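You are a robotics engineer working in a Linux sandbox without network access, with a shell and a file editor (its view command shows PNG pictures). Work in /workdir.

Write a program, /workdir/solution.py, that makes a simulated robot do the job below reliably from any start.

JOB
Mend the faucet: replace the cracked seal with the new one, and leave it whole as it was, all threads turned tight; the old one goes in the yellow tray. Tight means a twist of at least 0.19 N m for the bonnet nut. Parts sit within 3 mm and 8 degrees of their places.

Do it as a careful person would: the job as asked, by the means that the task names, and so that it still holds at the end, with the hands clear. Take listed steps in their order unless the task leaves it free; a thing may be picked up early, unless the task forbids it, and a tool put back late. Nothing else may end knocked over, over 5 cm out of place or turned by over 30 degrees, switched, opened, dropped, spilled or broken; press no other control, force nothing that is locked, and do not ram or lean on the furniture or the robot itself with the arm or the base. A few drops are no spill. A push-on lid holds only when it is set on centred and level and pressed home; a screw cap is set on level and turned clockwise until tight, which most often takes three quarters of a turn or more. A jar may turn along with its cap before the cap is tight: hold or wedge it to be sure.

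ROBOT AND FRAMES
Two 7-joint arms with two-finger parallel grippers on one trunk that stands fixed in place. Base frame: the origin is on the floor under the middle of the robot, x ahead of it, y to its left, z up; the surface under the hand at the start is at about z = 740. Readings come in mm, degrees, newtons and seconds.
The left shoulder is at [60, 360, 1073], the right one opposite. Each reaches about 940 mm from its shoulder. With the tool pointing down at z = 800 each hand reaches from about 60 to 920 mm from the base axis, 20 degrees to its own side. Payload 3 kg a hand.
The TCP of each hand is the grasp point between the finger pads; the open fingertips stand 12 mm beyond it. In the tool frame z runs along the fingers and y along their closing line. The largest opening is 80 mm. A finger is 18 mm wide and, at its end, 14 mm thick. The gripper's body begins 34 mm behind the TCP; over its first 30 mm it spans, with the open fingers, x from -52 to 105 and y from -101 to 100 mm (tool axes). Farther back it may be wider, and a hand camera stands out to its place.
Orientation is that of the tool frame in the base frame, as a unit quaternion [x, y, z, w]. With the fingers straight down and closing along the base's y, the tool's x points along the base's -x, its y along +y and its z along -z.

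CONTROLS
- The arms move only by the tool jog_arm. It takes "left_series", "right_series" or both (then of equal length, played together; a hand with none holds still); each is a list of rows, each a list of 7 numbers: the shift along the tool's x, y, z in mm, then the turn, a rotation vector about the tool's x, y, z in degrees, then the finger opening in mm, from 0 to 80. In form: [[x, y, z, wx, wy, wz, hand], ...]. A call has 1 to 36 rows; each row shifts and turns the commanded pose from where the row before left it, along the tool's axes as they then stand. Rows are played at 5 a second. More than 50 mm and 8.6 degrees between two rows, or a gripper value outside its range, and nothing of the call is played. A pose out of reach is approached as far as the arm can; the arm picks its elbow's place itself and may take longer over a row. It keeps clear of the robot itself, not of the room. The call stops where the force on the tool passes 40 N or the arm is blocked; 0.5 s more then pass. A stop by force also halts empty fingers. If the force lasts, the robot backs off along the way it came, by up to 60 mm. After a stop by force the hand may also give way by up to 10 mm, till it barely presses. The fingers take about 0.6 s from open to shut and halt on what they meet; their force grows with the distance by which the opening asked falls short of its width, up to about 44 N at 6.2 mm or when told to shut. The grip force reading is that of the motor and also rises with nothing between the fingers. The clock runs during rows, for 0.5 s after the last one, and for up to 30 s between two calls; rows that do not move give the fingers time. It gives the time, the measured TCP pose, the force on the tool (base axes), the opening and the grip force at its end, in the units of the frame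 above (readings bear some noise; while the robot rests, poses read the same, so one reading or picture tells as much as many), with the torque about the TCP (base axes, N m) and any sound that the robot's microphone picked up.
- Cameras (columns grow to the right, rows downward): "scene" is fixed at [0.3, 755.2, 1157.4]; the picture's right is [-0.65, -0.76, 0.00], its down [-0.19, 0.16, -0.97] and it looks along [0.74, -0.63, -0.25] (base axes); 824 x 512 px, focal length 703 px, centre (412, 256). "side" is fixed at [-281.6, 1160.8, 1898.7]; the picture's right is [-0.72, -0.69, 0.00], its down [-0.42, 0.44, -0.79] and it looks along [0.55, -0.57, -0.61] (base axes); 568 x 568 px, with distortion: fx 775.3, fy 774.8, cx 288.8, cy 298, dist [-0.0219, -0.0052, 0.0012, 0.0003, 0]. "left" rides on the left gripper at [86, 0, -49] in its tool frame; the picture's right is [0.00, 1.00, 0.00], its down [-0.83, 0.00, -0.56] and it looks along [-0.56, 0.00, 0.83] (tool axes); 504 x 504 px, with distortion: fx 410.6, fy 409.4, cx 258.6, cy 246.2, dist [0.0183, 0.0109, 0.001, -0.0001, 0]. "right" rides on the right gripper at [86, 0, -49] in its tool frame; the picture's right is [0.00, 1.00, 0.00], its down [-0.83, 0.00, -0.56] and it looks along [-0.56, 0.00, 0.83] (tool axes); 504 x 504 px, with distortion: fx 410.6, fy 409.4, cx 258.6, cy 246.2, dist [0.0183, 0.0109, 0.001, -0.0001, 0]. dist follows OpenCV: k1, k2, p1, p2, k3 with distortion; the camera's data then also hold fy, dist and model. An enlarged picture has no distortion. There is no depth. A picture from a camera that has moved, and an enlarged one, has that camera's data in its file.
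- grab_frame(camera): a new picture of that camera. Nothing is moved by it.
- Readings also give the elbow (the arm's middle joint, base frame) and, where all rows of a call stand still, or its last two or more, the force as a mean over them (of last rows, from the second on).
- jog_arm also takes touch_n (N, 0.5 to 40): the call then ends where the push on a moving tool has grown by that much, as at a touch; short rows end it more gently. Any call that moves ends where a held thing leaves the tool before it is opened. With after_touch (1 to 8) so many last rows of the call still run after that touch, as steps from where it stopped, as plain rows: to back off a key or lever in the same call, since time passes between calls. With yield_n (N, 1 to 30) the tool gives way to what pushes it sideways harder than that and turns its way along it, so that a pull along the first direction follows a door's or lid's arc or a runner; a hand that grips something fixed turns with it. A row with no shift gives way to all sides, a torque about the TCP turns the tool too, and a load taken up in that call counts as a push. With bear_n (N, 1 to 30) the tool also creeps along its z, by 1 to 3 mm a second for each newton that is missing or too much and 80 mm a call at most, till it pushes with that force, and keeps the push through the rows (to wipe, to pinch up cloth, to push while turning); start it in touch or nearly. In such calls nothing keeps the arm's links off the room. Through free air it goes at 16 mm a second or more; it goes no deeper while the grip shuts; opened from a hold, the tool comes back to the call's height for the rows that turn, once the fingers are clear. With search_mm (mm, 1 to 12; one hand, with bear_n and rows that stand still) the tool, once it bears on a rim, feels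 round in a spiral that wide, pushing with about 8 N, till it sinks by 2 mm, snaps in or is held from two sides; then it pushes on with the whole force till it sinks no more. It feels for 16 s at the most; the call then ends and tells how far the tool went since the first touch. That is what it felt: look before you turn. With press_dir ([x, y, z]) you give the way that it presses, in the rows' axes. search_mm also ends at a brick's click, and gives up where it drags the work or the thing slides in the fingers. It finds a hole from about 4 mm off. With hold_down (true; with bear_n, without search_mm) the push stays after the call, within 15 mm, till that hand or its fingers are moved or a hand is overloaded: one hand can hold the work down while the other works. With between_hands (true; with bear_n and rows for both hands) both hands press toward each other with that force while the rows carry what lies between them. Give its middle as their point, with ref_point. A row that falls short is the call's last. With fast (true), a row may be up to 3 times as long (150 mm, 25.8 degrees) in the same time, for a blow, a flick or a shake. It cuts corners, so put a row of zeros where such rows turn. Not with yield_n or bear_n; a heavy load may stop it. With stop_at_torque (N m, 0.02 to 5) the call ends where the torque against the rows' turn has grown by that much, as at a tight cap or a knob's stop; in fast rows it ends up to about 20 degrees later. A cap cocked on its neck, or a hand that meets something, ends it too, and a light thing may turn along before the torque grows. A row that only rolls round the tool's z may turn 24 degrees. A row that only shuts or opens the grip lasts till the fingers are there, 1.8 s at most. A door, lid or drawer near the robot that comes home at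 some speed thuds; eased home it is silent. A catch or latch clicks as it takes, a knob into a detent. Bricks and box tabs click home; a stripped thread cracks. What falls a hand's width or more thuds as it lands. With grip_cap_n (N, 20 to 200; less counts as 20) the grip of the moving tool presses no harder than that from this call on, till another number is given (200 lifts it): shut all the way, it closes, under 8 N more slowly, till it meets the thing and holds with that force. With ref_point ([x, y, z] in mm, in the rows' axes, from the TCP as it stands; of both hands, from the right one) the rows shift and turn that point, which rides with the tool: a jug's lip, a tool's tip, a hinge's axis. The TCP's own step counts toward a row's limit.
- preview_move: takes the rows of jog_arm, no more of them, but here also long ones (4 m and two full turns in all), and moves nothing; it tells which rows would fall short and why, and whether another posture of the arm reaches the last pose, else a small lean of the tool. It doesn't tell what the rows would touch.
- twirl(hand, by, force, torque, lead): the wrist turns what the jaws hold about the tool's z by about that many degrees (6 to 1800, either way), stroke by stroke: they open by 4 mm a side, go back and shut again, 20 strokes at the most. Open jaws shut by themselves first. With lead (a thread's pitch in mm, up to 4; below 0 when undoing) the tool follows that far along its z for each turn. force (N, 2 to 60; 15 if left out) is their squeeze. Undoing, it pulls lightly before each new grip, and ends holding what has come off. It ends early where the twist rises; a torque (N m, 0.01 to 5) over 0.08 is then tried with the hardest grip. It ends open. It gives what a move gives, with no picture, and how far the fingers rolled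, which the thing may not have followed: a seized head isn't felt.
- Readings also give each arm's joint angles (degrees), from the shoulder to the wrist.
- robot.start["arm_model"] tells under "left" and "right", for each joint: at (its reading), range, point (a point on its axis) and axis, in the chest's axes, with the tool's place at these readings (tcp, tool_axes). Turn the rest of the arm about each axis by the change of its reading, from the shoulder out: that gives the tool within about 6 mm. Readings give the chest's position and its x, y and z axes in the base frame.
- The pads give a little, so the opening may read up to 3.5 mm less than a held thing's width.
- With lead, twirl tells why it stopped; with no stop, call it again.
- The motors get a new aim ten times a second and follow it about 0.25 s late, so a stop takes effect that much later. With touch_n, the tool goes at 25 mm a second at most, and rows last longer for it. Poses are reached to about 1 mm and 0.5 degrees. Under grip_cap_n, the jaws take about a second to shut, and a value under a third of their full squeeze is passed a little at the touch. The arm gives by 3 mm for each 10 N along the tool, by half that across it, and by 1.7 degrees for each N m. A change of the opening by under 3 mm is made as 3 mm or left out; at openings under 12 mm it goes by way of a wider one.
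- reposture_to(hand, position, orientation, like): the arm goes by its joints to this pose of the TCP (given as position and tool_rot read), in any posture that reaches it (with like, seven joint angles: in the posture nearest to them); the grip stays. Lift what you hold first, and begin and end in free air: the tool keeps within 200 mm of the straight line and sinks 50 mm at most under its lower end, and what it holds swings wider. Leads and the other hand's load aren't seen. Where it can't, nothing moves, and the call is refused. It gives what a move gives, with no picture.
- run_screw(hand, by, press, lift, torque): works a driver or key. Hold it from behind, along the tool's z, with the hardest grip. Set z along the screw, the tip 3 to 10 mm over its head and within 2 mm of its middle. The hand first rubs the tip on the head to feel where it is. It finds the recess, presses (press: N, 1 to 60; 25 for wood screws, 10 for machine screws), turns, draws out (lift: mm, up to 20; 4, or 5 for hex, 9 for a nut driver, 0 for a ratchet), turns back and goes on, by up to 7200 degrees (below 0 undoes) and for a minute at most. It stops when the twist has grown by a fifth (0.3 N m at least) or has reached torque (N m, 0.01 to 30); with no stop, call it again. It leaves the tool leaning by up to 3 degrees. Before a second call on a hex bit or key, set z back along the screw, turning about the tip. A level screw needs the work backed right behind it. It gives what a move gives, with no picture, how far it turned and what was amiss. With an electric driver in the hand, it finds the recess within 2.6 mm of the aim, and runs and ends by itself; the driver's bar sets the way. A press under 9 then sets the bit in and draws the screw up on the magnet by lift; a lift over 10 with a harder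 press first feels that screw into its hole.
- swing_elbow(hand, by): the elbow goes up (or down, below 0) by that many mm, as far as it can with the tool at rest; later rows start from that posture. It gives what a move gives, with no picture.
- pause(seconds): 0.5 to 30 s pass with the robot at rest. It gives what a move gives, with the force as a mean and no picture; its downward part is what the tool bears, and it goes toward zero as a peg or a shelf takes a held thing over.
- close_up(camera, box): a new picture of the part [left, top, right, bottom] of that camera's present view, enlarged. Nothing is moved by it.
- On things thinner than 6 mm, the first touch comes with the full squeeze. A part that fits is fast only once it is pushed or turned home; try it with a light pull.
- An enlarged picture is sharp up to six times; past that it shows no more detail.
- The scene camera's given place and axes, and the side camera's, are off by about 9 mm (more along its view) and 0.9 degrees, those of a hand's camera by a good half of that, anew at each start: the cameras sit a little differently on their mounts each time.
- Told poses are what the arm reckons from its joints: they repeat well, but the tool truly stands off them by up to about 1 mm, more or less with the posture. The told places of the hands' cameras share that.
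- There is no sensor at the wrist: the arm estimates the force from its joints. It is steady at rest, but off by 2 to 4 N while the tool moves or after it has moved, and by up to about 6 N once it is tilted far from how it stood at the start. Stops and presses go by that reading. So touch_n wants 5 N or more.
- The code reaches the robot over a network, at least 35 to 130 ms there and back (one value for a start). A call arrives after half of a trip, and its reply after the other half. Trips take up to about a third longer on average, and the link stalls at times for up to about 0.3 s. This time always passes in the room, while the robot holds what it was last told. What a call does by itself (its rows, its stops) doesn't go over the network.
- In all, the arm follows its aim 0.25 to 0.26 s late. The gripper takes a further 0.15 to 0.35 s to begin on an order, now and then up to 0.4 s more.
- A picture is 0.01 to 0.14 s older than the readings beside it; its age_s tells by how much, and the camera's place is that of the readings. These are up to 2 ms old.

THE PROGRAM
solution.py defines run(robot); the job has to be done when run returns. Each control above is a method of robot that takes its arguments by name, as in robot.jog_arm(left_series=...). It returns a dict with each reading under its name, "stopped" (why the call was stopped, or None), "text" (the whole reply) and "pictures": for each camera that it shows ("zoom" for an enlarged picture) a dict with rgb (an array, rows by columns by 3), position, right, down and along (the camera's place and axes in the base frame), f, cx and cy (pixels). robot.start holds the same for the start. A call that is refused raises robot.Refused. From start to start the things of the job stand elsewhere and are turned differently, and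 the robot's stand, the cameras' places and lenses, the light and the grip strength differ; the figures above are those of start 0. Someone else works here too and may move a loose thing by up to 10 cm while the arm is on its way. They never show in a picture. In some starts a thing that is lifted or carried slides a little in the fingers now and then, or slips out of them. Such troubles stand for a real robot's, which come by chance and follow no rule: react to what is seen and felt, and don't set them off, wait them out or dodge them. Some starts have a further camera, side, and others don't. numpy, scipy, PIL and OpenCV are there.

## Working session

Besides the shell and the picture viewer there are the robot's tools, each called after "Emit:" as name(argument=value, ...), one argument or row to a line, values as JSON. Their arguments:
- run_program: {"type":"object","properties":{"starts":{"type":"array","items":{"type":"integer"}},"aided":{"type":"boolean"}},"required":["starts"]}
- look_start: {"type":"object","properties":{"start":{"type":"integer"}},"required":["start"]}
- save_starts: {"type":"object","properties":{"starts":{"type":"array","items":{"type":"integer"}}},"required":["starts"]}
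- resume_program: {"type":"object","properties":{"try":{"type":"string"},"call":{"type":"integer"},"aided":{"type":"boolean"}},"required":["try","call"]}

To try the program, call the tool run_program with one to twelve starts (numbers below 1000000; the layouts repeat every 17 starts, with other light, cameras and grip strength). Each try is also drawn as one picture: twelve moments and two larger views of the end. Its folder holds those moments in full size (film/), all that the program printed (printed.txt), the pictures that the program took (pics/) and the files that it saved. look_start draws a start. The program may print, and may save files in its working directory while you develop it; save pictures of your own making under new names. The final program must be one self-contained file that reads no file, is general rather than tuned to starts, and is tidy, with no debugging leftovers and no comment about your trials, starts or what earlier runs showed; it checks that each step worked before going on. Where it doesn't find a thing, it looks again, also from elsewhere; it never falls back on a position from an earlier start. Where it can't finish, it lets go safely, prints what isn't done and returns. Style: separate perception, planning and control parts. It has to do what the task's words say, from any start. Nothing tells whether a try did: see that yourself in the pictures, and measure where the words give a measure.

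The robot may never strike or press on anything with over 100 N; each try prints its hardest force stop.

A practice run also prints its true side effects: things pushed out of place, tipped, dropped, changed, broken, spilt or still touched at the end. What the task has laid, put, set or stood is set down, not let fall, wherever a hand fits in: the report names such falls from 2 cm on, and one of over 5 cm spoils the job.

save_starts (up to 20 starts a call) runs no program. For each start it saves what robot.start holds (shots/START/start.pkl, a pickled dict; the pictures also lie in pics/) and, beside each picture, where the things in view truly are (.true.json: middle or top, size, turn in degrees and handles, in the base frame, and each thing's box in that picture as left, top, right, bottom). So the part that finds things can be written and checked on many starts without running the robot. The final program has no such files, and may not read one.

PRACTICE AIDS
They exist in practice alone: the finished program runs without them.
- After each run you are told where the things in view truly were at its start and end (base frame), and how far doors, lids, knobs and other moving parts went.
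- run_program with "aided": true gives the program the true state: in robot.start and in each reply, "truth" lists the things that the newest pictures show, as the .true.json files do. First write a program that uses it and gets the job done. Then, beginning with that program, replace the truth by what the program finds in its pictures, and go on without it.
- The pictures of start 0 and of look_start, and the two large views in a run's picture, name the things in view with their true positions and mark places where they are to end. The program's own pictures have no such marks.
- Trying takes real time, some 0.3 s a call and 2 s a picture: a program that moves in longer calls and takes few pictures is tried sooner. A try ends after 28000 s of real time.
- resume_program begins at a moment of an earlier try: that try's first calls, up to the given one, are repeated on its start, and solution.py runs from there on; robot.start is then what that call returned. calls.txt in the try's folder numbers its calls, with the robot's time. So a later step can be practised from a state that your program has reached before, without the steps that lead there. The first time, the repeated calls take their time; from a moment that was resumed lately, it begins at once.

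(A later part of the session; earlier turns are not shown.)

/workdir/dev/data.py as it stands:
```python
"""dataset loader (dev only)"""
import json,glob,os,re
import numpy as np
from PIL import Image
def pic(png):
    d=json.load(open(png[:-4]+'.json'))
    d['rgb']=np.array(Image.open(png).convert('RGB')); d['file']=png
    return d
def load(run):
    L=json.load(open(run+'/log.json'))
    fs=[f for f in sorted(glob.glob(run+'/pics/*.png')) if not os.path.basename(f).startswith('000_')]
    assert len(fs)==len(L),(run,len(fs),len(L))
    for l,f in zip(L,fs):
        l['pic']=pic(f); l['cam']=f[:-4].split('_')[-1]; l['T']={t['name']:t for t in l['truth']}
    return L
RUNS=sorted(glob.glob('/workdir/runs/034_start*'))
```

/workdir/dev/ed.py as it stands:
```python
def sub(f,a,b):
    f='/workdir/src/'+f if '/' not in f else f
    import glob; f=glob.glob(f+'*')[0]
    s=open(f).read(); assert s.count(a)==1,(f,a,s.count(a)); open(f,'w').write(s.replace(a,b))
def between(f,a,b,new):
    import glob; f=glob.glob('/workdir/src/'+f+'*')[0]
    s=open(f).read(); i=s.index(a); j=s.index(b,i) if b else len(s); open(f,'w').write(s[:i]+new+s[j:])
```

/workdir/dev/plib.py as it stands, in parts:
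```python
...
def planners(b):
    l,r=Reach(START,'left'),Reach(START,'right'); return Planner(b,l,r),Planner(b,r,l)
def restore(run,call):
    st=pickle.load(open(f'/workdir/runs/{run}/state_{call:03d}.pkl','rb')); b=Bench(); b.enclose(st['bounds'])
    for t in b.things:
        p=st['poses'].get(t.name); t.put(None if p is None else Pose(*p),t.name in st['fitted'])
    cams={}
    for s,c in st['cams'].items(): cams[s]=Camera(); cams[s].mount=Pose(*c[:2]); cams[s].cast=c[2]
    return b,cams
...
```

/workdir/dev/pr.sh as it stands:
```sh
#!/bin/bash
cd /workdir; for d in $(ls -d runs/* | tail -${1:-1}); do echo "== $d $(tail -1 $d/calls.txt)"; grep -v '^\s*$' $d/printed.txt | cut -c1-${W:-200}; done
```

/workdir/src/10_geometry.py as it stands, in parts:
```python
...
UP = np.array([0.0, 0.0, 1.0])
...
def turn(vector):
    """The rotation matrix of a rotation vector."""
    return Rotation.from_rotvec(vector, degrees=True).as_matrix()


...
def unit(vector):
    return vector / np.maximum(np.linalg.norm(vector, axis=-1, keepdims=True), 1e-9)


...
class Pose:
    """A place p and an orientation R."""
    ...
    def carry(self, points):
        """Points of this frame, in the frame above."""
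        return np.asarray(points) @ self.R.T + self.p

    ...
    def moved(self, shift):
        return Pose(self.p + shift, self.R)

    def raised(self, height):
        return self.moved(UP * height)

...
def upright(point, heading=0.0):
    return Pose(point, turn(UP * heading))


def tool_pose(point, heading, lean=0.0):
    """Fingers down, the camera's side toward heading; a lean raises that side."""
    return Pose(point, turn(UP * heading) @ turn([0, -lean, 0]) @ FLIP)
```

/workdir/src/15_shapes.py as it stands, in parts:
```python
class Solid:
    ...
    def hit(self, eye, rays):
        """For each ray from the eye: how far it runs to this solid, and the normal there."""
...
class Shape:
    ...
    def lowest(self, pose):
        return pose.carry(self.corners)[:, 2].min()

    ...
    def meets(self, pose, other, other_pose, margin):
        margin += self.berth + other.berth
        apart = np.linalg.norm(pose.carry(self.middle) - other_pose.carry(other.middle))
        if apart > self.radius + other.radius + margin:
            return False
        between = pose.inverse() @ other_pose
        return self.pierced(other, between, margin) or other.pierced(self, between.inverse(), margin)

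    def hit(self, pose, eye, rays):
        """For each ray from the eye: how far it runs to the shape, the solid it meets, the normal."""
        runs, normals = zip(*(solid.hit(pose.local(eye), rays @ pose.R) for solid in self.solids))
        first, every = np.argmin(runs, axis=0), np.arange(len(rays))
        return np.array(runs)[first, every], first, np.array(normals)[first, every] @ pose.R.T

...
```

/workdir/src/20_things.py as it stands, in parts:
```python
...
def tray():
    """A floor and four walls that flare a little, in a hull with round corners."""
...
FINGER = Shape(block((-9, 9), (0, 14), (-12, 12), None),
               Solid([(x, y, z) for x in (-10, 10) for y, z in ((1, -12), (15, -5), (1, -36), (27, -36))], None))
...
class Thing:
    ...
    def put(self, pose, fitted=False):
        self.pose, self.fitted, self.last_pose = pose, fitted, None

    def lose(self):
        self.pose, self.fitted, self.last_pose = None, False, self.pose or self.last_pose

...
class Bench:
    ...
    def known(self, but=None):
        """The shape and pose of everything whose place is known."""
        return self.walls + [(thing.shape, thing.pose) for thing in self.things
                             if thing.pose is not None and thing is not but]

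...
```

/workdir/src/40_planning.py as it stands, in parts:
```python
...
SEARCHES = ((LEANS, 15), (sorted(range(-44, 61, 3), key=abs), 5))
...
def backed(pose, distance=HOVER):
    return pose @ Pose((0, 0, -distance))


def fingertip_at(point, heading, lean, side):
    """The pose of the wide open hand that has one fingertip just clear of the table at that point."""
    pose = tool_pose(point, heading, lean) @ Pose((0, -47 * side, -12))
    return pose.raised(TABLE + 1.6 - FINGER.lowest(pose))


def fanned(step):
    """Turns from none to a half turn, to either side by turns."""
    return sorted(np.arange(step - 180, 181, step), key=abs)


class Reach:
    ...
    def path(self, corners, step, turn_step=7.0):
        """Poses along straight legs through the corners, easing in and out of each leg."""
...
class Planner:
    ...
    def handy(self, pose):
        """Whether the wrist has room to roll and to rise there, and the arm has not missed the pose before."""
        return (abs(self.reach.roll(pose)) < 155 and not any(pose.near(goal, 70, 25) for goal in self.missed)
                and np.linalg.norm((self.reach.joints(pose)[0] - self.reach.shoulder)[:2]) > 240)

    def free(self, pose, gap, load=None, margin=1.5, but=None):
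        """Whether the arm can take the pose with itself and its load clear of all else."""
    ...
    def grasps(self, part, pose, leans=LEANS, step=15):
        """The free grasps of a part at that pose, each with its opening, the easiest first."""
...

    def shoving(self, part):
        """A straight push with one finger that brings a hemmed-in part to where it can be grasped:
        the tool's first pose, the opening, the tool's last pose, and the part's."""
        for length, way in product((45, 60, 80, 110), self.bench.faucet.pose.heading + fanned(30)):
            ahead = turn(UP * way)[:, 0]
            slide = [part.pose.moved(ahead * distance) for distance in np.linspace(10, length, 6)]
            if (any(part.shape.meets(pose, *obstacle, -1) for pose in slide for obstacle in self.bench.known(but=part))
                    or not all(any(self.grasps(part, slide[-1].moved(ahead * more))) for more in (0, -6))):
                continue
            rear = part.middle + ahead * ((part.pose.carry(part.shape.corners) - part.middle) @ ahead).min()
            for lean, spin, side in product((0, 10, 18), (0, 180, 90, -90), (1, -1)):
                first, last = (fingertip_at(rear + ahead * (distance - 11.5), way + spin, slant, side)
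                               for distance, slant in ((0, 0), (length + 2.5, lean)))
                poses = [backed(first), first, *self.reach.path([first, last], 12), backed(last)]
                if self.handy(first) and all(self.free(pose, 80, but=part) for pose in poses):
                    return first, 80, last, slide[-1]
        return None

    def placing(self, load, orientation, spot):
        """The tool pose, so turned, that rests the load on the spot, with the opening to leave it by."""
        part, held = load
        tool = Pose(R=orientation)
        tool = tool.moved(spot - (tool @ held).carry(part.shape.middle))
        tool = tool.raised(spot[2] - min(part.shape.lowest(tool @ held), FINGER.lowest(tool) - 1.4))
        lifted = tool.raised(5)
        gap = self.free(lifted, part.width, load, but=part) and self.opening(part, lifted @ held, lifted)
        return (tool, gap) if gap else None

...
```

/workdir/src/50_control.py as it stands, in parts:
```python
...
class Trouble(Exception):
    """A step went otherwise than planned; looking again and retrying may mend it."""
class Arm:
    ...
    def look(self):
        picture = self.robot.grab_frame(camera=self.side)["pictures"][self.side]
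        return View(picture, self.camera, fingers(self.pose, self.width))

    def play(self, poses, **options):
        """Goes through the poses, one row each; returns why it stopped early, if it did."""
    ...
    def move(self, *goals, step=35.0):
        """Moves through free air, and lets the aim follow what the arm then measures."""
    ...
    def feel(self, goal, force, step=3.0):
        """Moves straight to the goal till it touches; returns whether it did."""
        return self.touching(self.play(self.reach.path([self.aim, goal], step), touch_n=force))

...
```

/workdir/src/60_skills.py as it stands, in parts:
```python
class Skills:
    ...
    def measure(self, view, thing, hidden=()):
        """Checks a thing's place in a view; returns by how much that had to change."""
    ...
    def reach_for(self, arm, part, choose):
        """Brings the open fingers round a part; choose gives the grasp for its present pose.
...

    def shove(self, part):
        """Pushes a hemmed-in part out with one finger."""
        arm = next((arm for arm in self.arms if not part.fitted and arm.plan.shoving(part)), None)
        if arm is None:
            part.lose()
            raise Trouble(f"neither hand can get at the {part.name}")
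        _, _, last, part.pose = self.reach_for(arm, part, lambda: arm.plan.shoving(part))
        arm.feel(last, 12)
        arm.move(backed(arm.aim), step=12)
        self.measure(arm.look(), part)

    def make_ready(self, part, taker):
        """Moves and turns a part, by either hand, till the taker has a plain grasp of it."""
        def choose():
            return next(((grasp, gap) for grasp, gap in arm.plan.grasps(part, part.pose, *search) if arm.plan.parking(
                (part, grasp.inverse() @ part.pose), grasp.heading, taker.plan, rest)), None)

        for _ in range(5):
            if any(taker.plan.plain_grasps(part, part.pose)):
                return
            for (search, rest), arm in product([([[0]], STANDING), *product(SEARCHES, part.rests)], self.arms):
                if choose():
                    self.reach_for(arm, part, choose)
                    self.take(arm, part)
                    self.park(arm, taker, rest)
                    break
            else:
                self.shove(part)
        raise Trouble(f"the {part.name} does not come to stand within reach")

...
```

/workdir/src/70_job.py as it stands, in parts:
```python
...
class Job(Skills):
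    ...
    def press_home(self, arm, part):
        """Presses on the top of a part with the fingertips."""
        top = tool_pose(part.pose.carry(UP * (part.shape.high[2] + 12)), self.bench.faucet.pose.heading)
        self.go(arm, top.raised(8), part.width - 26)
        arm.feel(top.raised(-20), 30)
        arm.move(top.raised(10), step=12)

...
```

```bash
cd /workdir; W=150 dev/pr.sh | head -30
```

```text
== runs/055_start4 117 268.8 s jog_arm
STEP survey  c0 t88 cpu1
  8 id faucet s0.16 (673.2 11.0 744.9) h87 t0.8
  10 id faucet s0.28 (671.1 11.0 747.0) h90 t0.8 3s
  10 id leaflet s0.37 (755.6 355.3 742.6) h-2 t0.9 E(0.5 -5.9 2.1)
STEP calibrate left c10 t103 cpu10
  20 cal n8 (2.2 -1.2 6.9) (0.3 0.4 0.8) F(669.6 19.4 740.0) 89.9 s0.60
STEP calibrate right c20 t124 cpu17
  27 cal n4 (4.2 0.7 2.8) (0.0 0.0 0.3) F(669.9 19.3 740.0) 89.9 s0.62
STEP spot leaflet c27 t147 cpu21
  27 id leaflet s0.47 (757.2 361.5 740.8) h-2 t0.1 E(1.4 -1.4 0.3)
STEP spot tray c27 t147 cpu23
  27 id tray s0.59 (703.6 -176.2 739.8) h-71 t0.1 E(-0.4 -2.2 -0.2) 3s
STEP spot new seal c27 t147 cpu26
  27 id new seal s0.50 (553.4 70.6 740.2) h-64 t0.0 E(0.4 -1.4 0.8) 14s
STEP take_off handle c27 t147 cpu40
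DRAG 0 0 180 3 z0.1 [-1.4, -0.7, 2.0] [3.8, -1.7, 1.7] moved [-27.   0.   0.] 0 None
DRAG 0 0 90 5 z-0.2 [-2.0, 1.5, 8.4] [0.1, -7.6, 10.2] moved [ 2. 18.  0.] 0 None
DRAG -25 0 180 3 z-0.2 [-7.6, -0.1, 14.0] [0.5, -0.3, -1.5] moved [-13.   1.   0.] 0 None
   STOPPED 54 stopped in row 7 (left hand): the arm was blocked (hand on something outside); the commanded pose is now the measured one
DRAG 25 0 0 3 z-0.3 [-0.9, -1.3, 6.4] [2.1, -0.9, -2.7] moved [ 9. -2.  0.] 0 stopped in row 7 (left hand): the arm was blocked (hand on something out
DRAG 25 0 180 3 z0.4 [0.3, -1.2, 2.7] [5.0, -1.2, 5.5] moved [-27.   0.   0.] 0 None
DRAG 0 14 180 3 z-0.1 [-1.0, -0.1, 4.3] [5.4, -0.1, 5.4] moved [-28.   1.   0.] 0 None
DRAG -25 10 180 3 z-0.6 [-0.8, -1.3, 6.2] [2.2, -0.2, -2.3] moved [1. 1. 0.] 0 None
DRAG 25 10 270 3 z-0.4 [-0.1, -2.0, 6.9] [2.4, -0.6, 0.7] moved [ -3. -16.   0.] 0 None
   STOPPED 89 stopped in row 5 (left hand): the force on the tool passed its limit at 40 N (the readings are from after the stop); the commanded pose 
DRAG 0 0 0 1.5 z-0.3 [-0.8, 0.1, 4.0] [-0.4, -0.4, -0.9] moved [4. 0. 0.] 0 stopped in row 5 (left hand): the force on the tool passed its limit at 40
Stopped: probe over. Not done: take off the handle, take off the sleeve, take off the nut, take off the cartridge, lay the cracked seal in the tray, p
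END calls 92 t269 cpu44 elbow-350.2
```

```bash
cd /workdir/dev; python3 - <<'EOF'
from ed import *
between('40','def fingertip_at(','def fanned(','''def fingertip_at(point, heading, lean, side):
    """The pose of the wide open hand that has the end of one finger at that point."""
    pose = tool_pose(point, heading, lean) @ Pose((9 * np.sign(lean), -47 * side, -12))
    return pose.raised(point[2] - FINGER.lowest(pose))


''')
between('40','    def shoving(self, part):','    def placing(','''    def slides(self, part):
        """Straight shifts over the table that bring a hemmed-in part to where it can be grasped."""
        for length, way in product((25, 45, 70, 110), self.bench.faucet.pose.heading + fanned(30)):
            ahead = turn(UP * way)[:, 0]
            poses = [part.pose.moved(ahead * distance) for distance in np.linspace(8, length, 6)]
            if (not any(part.shape.meets(pose, *other, -1) for pose in poses for other in self.bench.known(but=part))
                    and all(any(self.grasps(part, poses[-1].moved(ahead * more))) for more in (0, -6))):
                yield ahead, length

    def dragging(self, part):
        """A drag with one fingertip on top of a part: the tool's first pose, the opening, and the shift."""
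        above = part.pose.carry(UP * part.shape.high[2] / 2) + UP * 100
        top = above - UP * (part.shape.hit(part.pose, above, -UP[None])[0][0] - 3)
        for ahead, length in islice(self.slides(part), 6):
            for lean, offset, heading, side in product((0, 15, -15, 28), (0, 11, 19), fanned(20), (1, -1)):
                first = fingertip_at(top + ahead * offset * (0.6 if lean else 1), heading, lean, side)
                last = first.moved(ahead * (length + 8))
                poses = chain(self.reach.path([first.raised(-3), last.raised(-3)], 12), [backed(first), backed(last)])
                if self.handy(first) and all(self.free(pose, 80, but=part) for pose in chain([first], poses)):
                    return first, 80, ahead * length
        return None

''')
between('60','    def shove(self, part):','    def make_ready(','''    def drag(self, part):
        """Draws a hemmed-in part out with a fingertip."""
        arm = next((arm for arm in self.arms if not part.fitted and arm.plan.dragging(part)), None)
        if arm is None:
            part.lose()
            raise Trouble(f"neither hand can get at the {part.name}")
        first, _, shift = self.reach_for(arm, part, lambda: arm.plan.dragging(part))
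        arm.feel(first.raised(-10), 5, step=1.5)
        arm.play([arm.pose.raised(-3.5)] * 2)
        arm.feel(arm.aim.moved(shift + 8 * unit(shift)), 20)
        arm.move(backed(arm.pose), step=12)
        part.pose = part.pose.moved(shift)
        self.measure(arm.look(), part)

''')
sub('60','self.shove(part)','self.drag(part)')
sub('70','arm.feel(top.raised(-20), 30)','arm.feel(top.raised(-20), 30, step=2)')
EOF
cat > t_cov.py <<'EOF'
from plib import *
from multiprocessing import Pool
b,_=restore(sys.argv[1],int(sys.argv[2])); L,R=planners(b); part=b.old_seal; F=b.faucet.pose.p
def cell(a):
    pose=upright(F+(a[0],a[1],0),20); part.put(pose)
    if any(part.shape.meets(pose,*o,-0.01-o[0].berth) for o in b.known(but=part)): return '#'
    if any(any(P.grasps(part,pose,[0])) for P in (L,R)): return '.'
    if any(any(P.grasps(part,pose)) for P in (L,R)): return ':'
    if any(any(P.grasps(part,pose,*SEARCHES[1])) for P in (L,R)): return 'f'
    if any(P.dragging(part) for P in (L,R)): return 'd'
    return 'X'
xs=range(-105,216,15); ys=range(165,-136,-15); t0=time.time()
with Pool(2) as p: res=p.map(cell,[(x,y) for y in ys for x in xs],4)
print(F,'leaflet',b.leaflet.pose.p,'tray',b.tray.pose.p,time.time()-t0)
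for i,y in enumerate(ys): print('%4d'%y,' '.join(res[i*len(xs):(i+1)*len(xs)]))
EOF
OMP_NUM_THREADS=1 timeout 570 python3 t_cov.py 054_start8 91
```

```text
(no output)
```

```bash
cd /workdir && ls && ls dev src && wc -l src/* && cat dev/build.sh
```

```text
__pycache__
dev
pics
runs
shots
solution.py
src
start0
v
vw.py
dev:
build.sh
data.py
dims.json
dims.py
ed.py
hk.sh
hooktest.py
joint.py
last.sh
lib.py
mk.sh
mounts.pkl
mounts36.pkl
ortho.py
plib.py
pr.sh
resume.sh
spy.py
stats_task.py
sum.sh
t_arm.py
t_cal.py
t_cal2.py
t_cls.py
t_col.py
t_col2.py
t_cov.py
t_elbow.py
t_grid.py
t_l.py
t_leaf.py
t_leaf2.py
t_leaf3.py
t_leaf4.py
t_p.py
t_p2.py
t_p3.py
t_p4.py
t_p5.py
t_p6.py
t_p7.py
t_p8.py
t_p9.py
t_s.py
t_search.py
t_tray.py
vw.py
wrap.py
x.sh
x_drag.py
x_drag2.py
x_hose.py
x_search.py
x_tip.py
x_wiggle.py
xlib.py

src:
10_geometry.py
15_shapes.py
20_things.py
30_perception.py
40_planning.py
50_control.py
60_skills.py
70_job.py
  100 src/10_geometry.py
  105 src/15_shapes.py
  206 src/20_things.py
  336 src/30_perception.py
  277 src/40_planning.py
  104 src/50_control.py
  243 src/60_skills.py
  247 src/70_job.py
 1618 total
#!/bin/bash
# build.sh [dev|final] [extra file]
cd /workdir
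if [ "$1" = final ]; then cat src/*.py > solution.py; else cat src/*.py dev/wrap.py $2 > solution.py; fi
python3 -m py_compile solution.py && wc -l solution.py
```

```bash
cd /workdir && cat src/10_geometry* src/15_shapes* src/20_things*
```

```text
from contextlib import suppress
from functools import cache
from itertools import chain, cycle, islice, product

import cv2
import numpy as np
from scipy.optimize import least_squares
from scipy.spatial import ConvexHull
from scipy.spatial.transform import Rotation

# ------------------------------------------------------------------ geometry
# Lengths are in mm, angles in degrees, forces in N; places are in the base frame.

TABLE = 740.0
UP = np.array([0.0, 0.0, 1.0])
FLIP = np.diag([1.0, -1.0, -1.0])


def turn(vector):
    """The rotation matrix of a rotation vector."""
    return Rotation.from_rotvec(vector, degrees=True).as_matrix()


def turn_vector(matrix):
    return Rotation.from_matrix(matrix).as_rotvec(degrees=True)


def unit(vector):
    return vector / np.maximum(np.linalg.norm(vector, axis=-1, keepdims=True), 1e-9)


def wrap(angle, period=360.0):
    return (angle + period / 2) % period - period / 2


def bearing(vector):
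    return np.degrees(np.arctan2(vector[1], vector[0]))


def swing(a, b):
    """The shortest turn that takes the unit vector a to b, as a rotation vector."""
    axis = np.cross(a, b)
    return unit(axis) * np.degrees(np.arctan2(np.linalg.norm(axis), a @ b))


class Pose:
    """A place p and an orientation R."""

    def __init__(self, p=(0, 0, 0), R=np.eye(3)):
        self.p, self.R = np.array(p, float), np.array(R, float)

    def __matmul__(self, other):
        return Pose(self.carry(other.p), self.R @ other.R)

    def inverse(self):
        return Pose(-self.R.T @ self.p, self.R.T)

    def carry(self, points):
        """Points of this frame, in the frame above."""
        return np.asarray(points) @ self.R.T + self.p

    def local(self, points):
        """Points of the frame above, in this frame."""
        return (np.asarray(points) - self.p) @ self.R

    def moved(self, shift):
        return Pose(self.p + shift, self.R)

    def raised(self, height):
        return self.moved(UP * height)

    def at_height(self, z):
        return self.raised(z - self.p[2])

    def turned(self, vector, pivot=None):
        pivot = self.p if pivot is None else pivot
        R = turn(vector)
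        return Pose(pivot + R @ (self.p - pivot), R @ self.R)

    def near(self, other, distance, angle):
        return (np.linalg.norm(self.p - other.p) < distance
                and np.linalg.norm(turn_vector(self.R @ other.R.T)) < angle)

    @property
    def heading(self):
        return bearing(self.R[:, 0])

    @property
    def tilt(self):
        return np.linalg.norm(swing(UP, self.R[:, 2]))


def upright(point, heading=0.0):
    return Pose(point, turn(UP * heading))


def tool_pose(point, heading, lean=0.0):
    """Fingers down, the camera's side toward heading; a lean raises that side."""
    return Pose(point, turn(UP * heading) @ turn([0, -lean, 0]) @ FLIP)



class Solid:
    """The convex hull of some corners, in one colour."""

    def __init__(self, corners, colour):
        self.corners, self.colour = np.array(corners, float), colour
        self.low, self.high = self.corners.min(0), self.corners.max(0)
        hull = ConvexHull(self.corners)
        self.planes = np.unique(hull.equations.round(5), axis=0)
        marks = []
        for face, neighbours in enumerate(hull.neighbors):
            for k, other in enumerate(neighbours):
                normals = hull.equations[[face, other], :3]
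                if other > face and normals[0] @ normals[1] < 0.9999:
                    a, b = self.corners[np.delete(hull.simplices[face], k)]
                    length = np.linalg.norm(b - a)
                    count = int(min(length / 3 + 1, 30)) * (length > 0.3)
                    marks += [(a + (b - a) * (i + 0.5) / count, unit(b - a), *normals) for i in range(count)]
        self.marks = np.array(marks)

    def holds(self, points, margin):
        """Whether any of the points lies in it, or within the margin of it."""
        near = points[((points > self.low - margin) & (points < self.high + margin)).all(1)]
        return len(near) > 0 and (near @ self.planes[:, :3].T + self.planes[:, 3]).max(1).min() < margin

    def hit(self, eye, rays):
        """For each ray from the eye: how far it runs to this solid, and the normal there."""
        slope = rays @ self.planes[:, :3].T
        run = -(self.planes[:, :3] @ eye + self.planes[:, 3]) / np.where(slope == 0, 1e-12, slope)
        entries = np.where(slope < 0, run, -np.inf)
        entry, leaving = entries.max(1), np.where(slope < 0, np.inf, run).min(1)
        return np.where((entry < leaving) & (entry > 0), entry, np.inf), self.planes[entries.argmax(1), :3]


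def rod(a, b, width, colour, end_width=None, sides=32):
    """A round or many-sided bar from a to b; plain numbers are heights on the z axis."""
    a, b = (UP * end if np.isscalar(end) else np.array(end, float) for end in (a, b))
    angles = (np.arange(sides) + 0.5) * 2 * np.pi / sides
    rim = np.c_[np.cos(angles), np.sin(angles), 0 * angles] @ turn(swing(UP, unit(b - a))).T / 2
    return Solid([*(a + rim * width), *(b + rim * (end_width or width))], colour)


def block(xs, ys, zs, colour):
    return Solid([(x, y, z) for x in xs for y in ys for z in zs], colour)


def spot(x, y, z, width, colour=None, sides=24):
    """A mark or the mouth of a hole on a level face."""
    return rod((x, y, z - 0.05), (x, y, z + 0.05), width, colour, sides=sides)


class Shape:
    """Solids that move as one. berth is the room to leave round them; where their own edges are too
    soft to be seen, those of a hull stand in."""

    def __init__(self, *solids, berth=0.0, hull=None):
        self.solids, self.berth = solids, berth
        self.corners = np.vstack([solid.corners for solid in solids])
        self.marks = np.vstack([solid.marks for solid in ([hull] if hull else solids)])
        self.low, self.high = self.corners.min(0), self.corners.max(0)
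        self.middle = (self.low + self.high) / 2
        self.radius = np.linalg.norm(self.corners - self.middle, axis=1).max()

    def placed(self, pose):
        return [Solid(pose.carry(solid.corners), solid.colour) for solid in self.solids]

    def lowest(self, pose):
        return pose.carry(self.corners)[:, 2].min()

    def resting(self, pose, level=TABLE):
        """The pose, raised or lowered till the shape just touches that level."""
        return pose.raised(level - self.lowest(pose))

    def pierced(self, other, pose, margin):
        """Whether an edge of the other shape, at this pose in our frame, comes within the margin."""
        corners = pose.carry(other.corners)
        if (corners.min(0) > self.high + margin).any() or (corners.max(0) < self.low - margin).any():
            return False
        points = np.vstack([corners, pose.carry(other.marks[::2, 0])])
        points = points[((points > self.low - margin) & (points < self.high + margin)).all(1)]
        return len(points) > 0 and any(solid.holds(points, margin) for solid in self.solids)

    def meets(self, pose, other, other_pose, margin):
        margin += self.berth + other.berth
        apart = np.linalg.norm(pose.carry(self.middle) - other_pose.carry(other.middle))
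        if apart > self.radius + other.radius + margin:
            return False
        between = pose.inverse() @ other_pose
        return self.pierced(other, between, margin) or other.pierced(self, between.inverse(), margin)

    def hit(self, pose, eye, rays):
        """For each ray from the eye: how far it runs to the shape, the solid it meets, the normal."""
        runs, normals = zip(*(solid.hit(pose.local(eye), rays @ pose.R) for solid in self.solids))
        first, every = np.argmin(runs, axis=0), np.arange(len(rays))
        return np.array(runs)[first, every], first, np.array(normals)[first, every] @ pose.R.T

    def edges(self, pose, eye):
        """Points on the outline and the creases that face the eye, and their directions."""
        points, directions, left, right = self.marks.transpose(1, 0, 2)
        sight = unit(pose.local(eye) - points)
        facing = np.array([(left * sight).sum(1), (right * sight).sum(1)])
        crease = (left * right).sum(1) < 0.93
        chosen = np.where(crease, facing.max(0) > 0.1, facing.prod(0) < 0)
        return points[chosen], directions[chosen]


# -------------------------------------------------------------------- things
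# Each shape stands on z = 0 with its axis along z; the faucet's spout and lever point along x.

def seal(colour):
    holes = [spot(x, y, z, width) for z in (0, 9.2)
             for x, y, width in ((0, 11, 5.7), (0, -11, 5.7), (8.5, 0, 7.5), (-8.5, 0, 7.5))]
    return Shape(rod(0, 9.2, 34.1, colour), *holes)


def ring(foot):
    return [rod(foot, foot + 8.3, 34.6, "red"), spot(0, 0, foot, 22.3), spot(0, 0, foot + 8.3, 22.3)]


def stand(side):
    """Half of the faucet's stand: a leg, a foot and a hose."""
    tip, cuff = (33 * side, -145, 6.5), (30 * side, -129, 6.5)
    return [block((44.3 * side, 49.5 * side), (-44.7, 44.7), (0, 42), "navy"),
            block((49.5 * side, 76 * side), (-44.7, 44.7), (0, 4.3), "navy"),
            rod((12 * side, -35, 12), cuff, 10, "grey", sides=20),
            rod(cuff, tip, 13, "red" if side > 0 else "blue", sides=20)]


def tray():
    """A floor and four walls that flare a little, in a hull with round corners."""
    flares = ((0, 3), (24, 0))
    walls = [Solid(upright((0, 0, 0), heading).carry([(far - inward - flare, side * (half - flare - 4), z)
                   for (z, flare), inward, side in product(flares, (0.3, 3), (1, -1))]), "brass")
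             for far, half, heading in ((64, 50, 0), (50, 64, 90), (64, 50, 180), (50, 64, 270))]
    hull = Solid([(x * (55 - flare + 9 * np.cos(angle)), y * (41 - flare + 9 * np.sin(angle)), z)
                  for (z, flare), x, y, angle in product(flares, (1, -1), (1, -1), np.linspace(0, np.pi / 2, 6))], None)
    return Shape(block((-59, 59), (-45, 45), (0, 4.5), "brass"), *walls, berth=2.5, hull=hull)


SEAT = Shape(rod(97.6, 116, 39, "brass"), spot(7.7, 0, 116, 6.8), spot(-7.7, 0, 116, 6.8),
             *[rod((0, y, 116), (0, y, 130.5), 5, "brass", sides=20) for y in (11, -11)])
BODY = Shape(block((-44.3, 44.3), (-44.7, 44.7), (37, 42), "navy"), *stand(1), *stand(-1),
             rod(42, 44.3, 62, None), rod(42, 97.6, 55, "chrome"), *SEAT.solids,
             rod((20, 0, 74), (180, 0, 104), 20.3, "chrome", sides=20),
             rod((178, 0, 68), (178, 0, 108), 22, None, sides=20))
CARTRIDGE = Shape(rod(0, 7.8, 35, None), rod(7.8, 31.4, 35, "grey"), rod(31.4, 40.8, 21.7, "grey"),
                  block((-4.4, 4.4), (-4.4, 4.4), (40.8, 69), "brass"))
RINGED_CARTRIDGE = Shape(*CARTRIDGE.solids, *ring(31.4))
NUT = Shape(rod(0, 63.7, 48.1, "brass", sides=12), rod(63.7, 65, 48.1, "brass", 46.2, sides=12),
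            spot(0, 0, 65, 23.8, sides=12), spot(0, 0, 0, 41, sides=12))
SLEEVE = Shape(rod(0, 72.3, 56.1, "chrome"), rod(72.3, 78.4, 56.1, "chrome", 46.1),
               rod(78.4, 80.3, 46.1, "chrome", 21), spot(0, 0, 80.3, 20.5), spot(0, 0, 0, 51))
HANDLE = Shape(rod(0, 20.1, 39.2, "chrome"), rod(20.1, 24.2, 39.2, "chrome", 30.1),
               Solid([(x, y, top - down) for x, top in ((10, 20.9), (91.7, 35.9))
                      for y in (-8, 8) for down in (0, 5.8)], "chrome"),
               spot(0, 5, 24.2, 5.4, "red"), spot(0, -5, 24.2, 5.4, "blue"))
LEAFLET = Shape(Solid([(x + back, y, z) for x, z in ((-96, 0), (52, 265))
                       for y in (-210, 210) for back in (0, 2)], "grey"),
                block((-94, 96), (-210, 210), (0, 2), "grey"), berth=8)

# The gripper in its tool frame; the wrist and the forearm, each along its own axis.
CAMERA = np.array([86.0, 0.0, -49.0])
FINGER = Shape(block((-9, 9), (0, 14), (-12, 12), None),
               Solid([(x, y, z) for x in (-10, 10) for y, z in ((1, -12), (15, -5), (1, -36), (27, -36))], None))
HAND = Shape(block((-21, 21), (-101, 101), (-105, -34), None), block((-53, -21), (-20, 20), (-105, -55), None),
             Solid([(x, y, z) for x, z in ((105, -56), (91, -35), (69, -50), (90, -78), (20, -115), (20, -85))
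                    for y in (-14, 14)], None),
             rod(-105, -260, 90, None, sides=12))
WRIST = Shape(rod(-58, 112, 97, None, sides=16), rod(112, 131, 97, None, 72, sides=16), berth=4)
FOREARM = Shape(rod((85, 0, 0), (60, 0, 220), 84, None, sides=12), rod(190, 390, 120, None, sides=12), berth=15)


def fingers(pose, gap):
    return [(FINGER, pose @ upright((0, side * gap / 2, 0), 90 - side * 90)) for side in (1, -1)]


STANDING, LYING, INVERTED = (0, 0, 0), (0, 90, 0), (180, 0, 0)
PITCH, THREAD_LENGTH = 1.5, 6.3


class Thing:
    """Something in the room: its shape, the colour to find it by, and its pose once that is known.
    rests are the turns that lay it in the ways it may lie; it looks alike every period degrees, and
    spread is the range of headings that it may stand at."""

    def __init__(self, name, shape, colour, period=360, rests=(STANDING,), spread=360):
        self.name, self.shape, self.colour, self.period, self.rests = name, shape, colour, period, rests
        self.shapes, self.spread = [shape], min(spread, period)
        self.pose, self.fitted, self.last_pose = None, False, None

    @property
    def middle(self):
        return (self.pose or self.last_pose).carry(self.shape.middle)

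    def put(self, pose, fitted=False):
        self.pose, self.fitted, self.last_pose = pose, fitted, None

    def lose(self):
        self.pose, self.fitted, self.last_pose = None, False, self.pose or self.last_pose

    def found(self, pose, fitted=False):
        """Of the poses that look like this one, takes that which is nearest to how it stood before."""
        turned = (pose.inverse() @ self.last_pose).heading
        self.put(pose @ upright((0, 0, 0), turned - wrap(turned, self.period)), fitted)

    def postures(self, rest, place, level):
        """The poses in which it may rest in that way, with its middle over that place."""
        tipped = Pose(R=turn(rest))
        spread = self.spread if abs(tipped.R[2, 2]) > 0.9 else 360
        for heading in np.arange(0, spread, 20) - spread // 2:
            pose = tipped.turned(UP * heading)
            yield self.shape.resting(pose.moved(place - pose.carry(self.shape.middle)), level)

    def upward(self, rest, near):
        """Its own direction that points up in that rest; where it can roll, the one nearest to near."""
        rolls = rest is LYING and self.period < 360
        return unit(near * (1, 1, 0) + (1e-6, 0, 0)) if rolls else turn(rest)[2]

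    def settled(self, pose, level):
        """How it comes to rest on that level when it is let go at this pose."""
        now = pose.R[2]
        up = max((self.upward(rest, now) for rest in self.rests), key=lambda up: up @ now)
        return self.shape.resting(pose.turned(swing(pose.R @ up, UP), pose.carry(self.shape.middle)), level)

    def spun(self, pose):
        """The pose turned about its axis in those ways that only small marks tell apart."""
        spins = np.arange(15, self.period, 15) if self.period < 360 and self.shape.radius < 60 else []
        return [pose @ upright((0, 0, 0), wrap(spin, self.period)) for spin in spins]


class Part(Thing):
    """A part of the faucet. seat is the height of its foot when fitted; it may stop leeway above that
    when it is set on, and it fits alike every key degrees. grips are the heights on it where the fingers
    may take it, the usual one first. It is width wide there; on a soft part they close only to squeeze."""

    def __init__(self, *looks, seat, grips, width, squeeze=0.0, key=None, leeway=3):
        super().__init__(*looks)
        self.seat, self.grips, self.width, self.squeeze = Pose(UP * seat), grips, width, squeeze
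        self.key, self.leeway = key or self.period, leeway
        self.opening = min(width + 22, 80)


class Bench:
    """What is known of the table and of all that stands on it."""

    def __init__(self):
        two_ways, three_ways = (STANDING, LYING), (STANDING, LYING, INVERTED)
        on_edge = [turn_vector(turn((0, 7, 0)) @ turn((angle, 0, 0))) for angle in (90, -90)]
        on_its_back = turn_vector(turn((0, -6, 0)) @ turn(INVERTED))
        self.faucet = Thing("faucet", BODY, "navy")
        self.tray = Thing("tray", tray(), "brass", 180)
        self.leaflet = Thing("leaflet", LEAFLET, "grey", spread=80)
        self.old_seal = Part("cracked seal", seal("brown"), "brown", 180, two_ways,
                             seat=116, grips=[14], width=34, squeeze=31)
        self.new_seal = Part("new seal", seal("blue"), "blue", 180, two_ways,
                             seat=116, grips=[13.5], width=34, squeeze=32, leeway=4)
        self.cartridge = Part("cartridge", RINGED_CARTRIDGE, "brass", 90, two_ways,
                              seat=125, grips=[38, 33, 20], width=35, key=360)
        self.ring = Part("ring", Shape(*ring(0)), "red", 1, two_ways,
                         seat=156.4, grips=[13.5], width=34.6, squeeze=32)
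        self.nut = Part("nut", NUT, "brass", 30, three_ways,
                        seat=104, grips=[59, 47, 32, 18, 6], width=48, leeway=9)
        self.sleeve = Part("sleeve", SLEEVE, "grey", 1, three_ways,
                           seat=98, grips=[75.5, 62, 40, 18, 5], width=56, leeway=9)
        self.handle = Part("handle", HANDLE, "grey", 360, [STANDING, *on_edge, on_its_back],
                           seat=181, grips=[15, 1], width=39)
        self.cartridge.shapes.append(CARTRIDGE)
        self.handle.seat = Pose((-0.3, 0, 180.4), turn((0, 4, 0)))
        self.parts = [self.old_seal, self.new_seal, self.cartridge, self.ring, self.nut, self.sleeve, self.handle]
        self.things = [self.faucet, self.tray, self.leaflet, *self.parts]
        self.whole = Thing("faucet", Shape(*BODY.solids, *SLEEVE.placed(self.sleeve.seat),
                                           *HANDLE.placed(self.handle.seat)), "navy")
        self.bounds, self.walls = None, []

    def enclose(self, bounds):
        """Notes the table's bounds; a wall may stand at each of its sides but the robot's."""
        (_, right), (far, left) = self.bounds = bounds
        spans = [((far - 20, far + 300), (right, left)),
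                 ((-500, far), (right - 300, right + 10)), ((-500, far), (left - 10, left + 300))]
        self.walls = [(Shape(block(xs, ys, (TABLE, 2000), "grey"), berth=15), Pose()) for xs, ys in spans]

    def known(self, but=None):
        """The shape and pose of everything whose place is known."""
        return self.walls + [(thing.shape, thing.pose) for thing in self.things
                             if thing.pose is not None and thing is not but]

    def seat(self, part):
        return self.faucet.pose @ part.seat

    def seat_is_open(self, part):
        """Whether the parts that go under it are fitted, and none of those that go over it."""
        if part not in self.parts:
            return False
        fitted = [other for other in self.parts if other.fitted]
        if self.cartridge.fitted and self.cartridge.shape is RINGED_CARTRIDGE:
            fitted.append(self.ring)
        return len(fitted) == max(self.parts.index(part) - 1, 0)

    def seated(self, part):
        """Whether the part was seen to be all the way down and square on its seat."""
        off = self.seat(part).inverse() @ part.pose
        askew = wrap(off.heading, part.period) if part.key > 30 else 0
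        return part.fitted and np.linalg.norm(off.p) < 2.3 and off.tilt < 5 and abs(askew) < 6

    def in_tray(self, point):
        return self.tray.pose is not None and (np.abs(self.tray.pose.local(point)) < (55, 40, 30)).all()

    def level(self, point):
        """The height of what lies under a point near the table."""
        return TABLE + 4.5 * self.in_tray(point)
```

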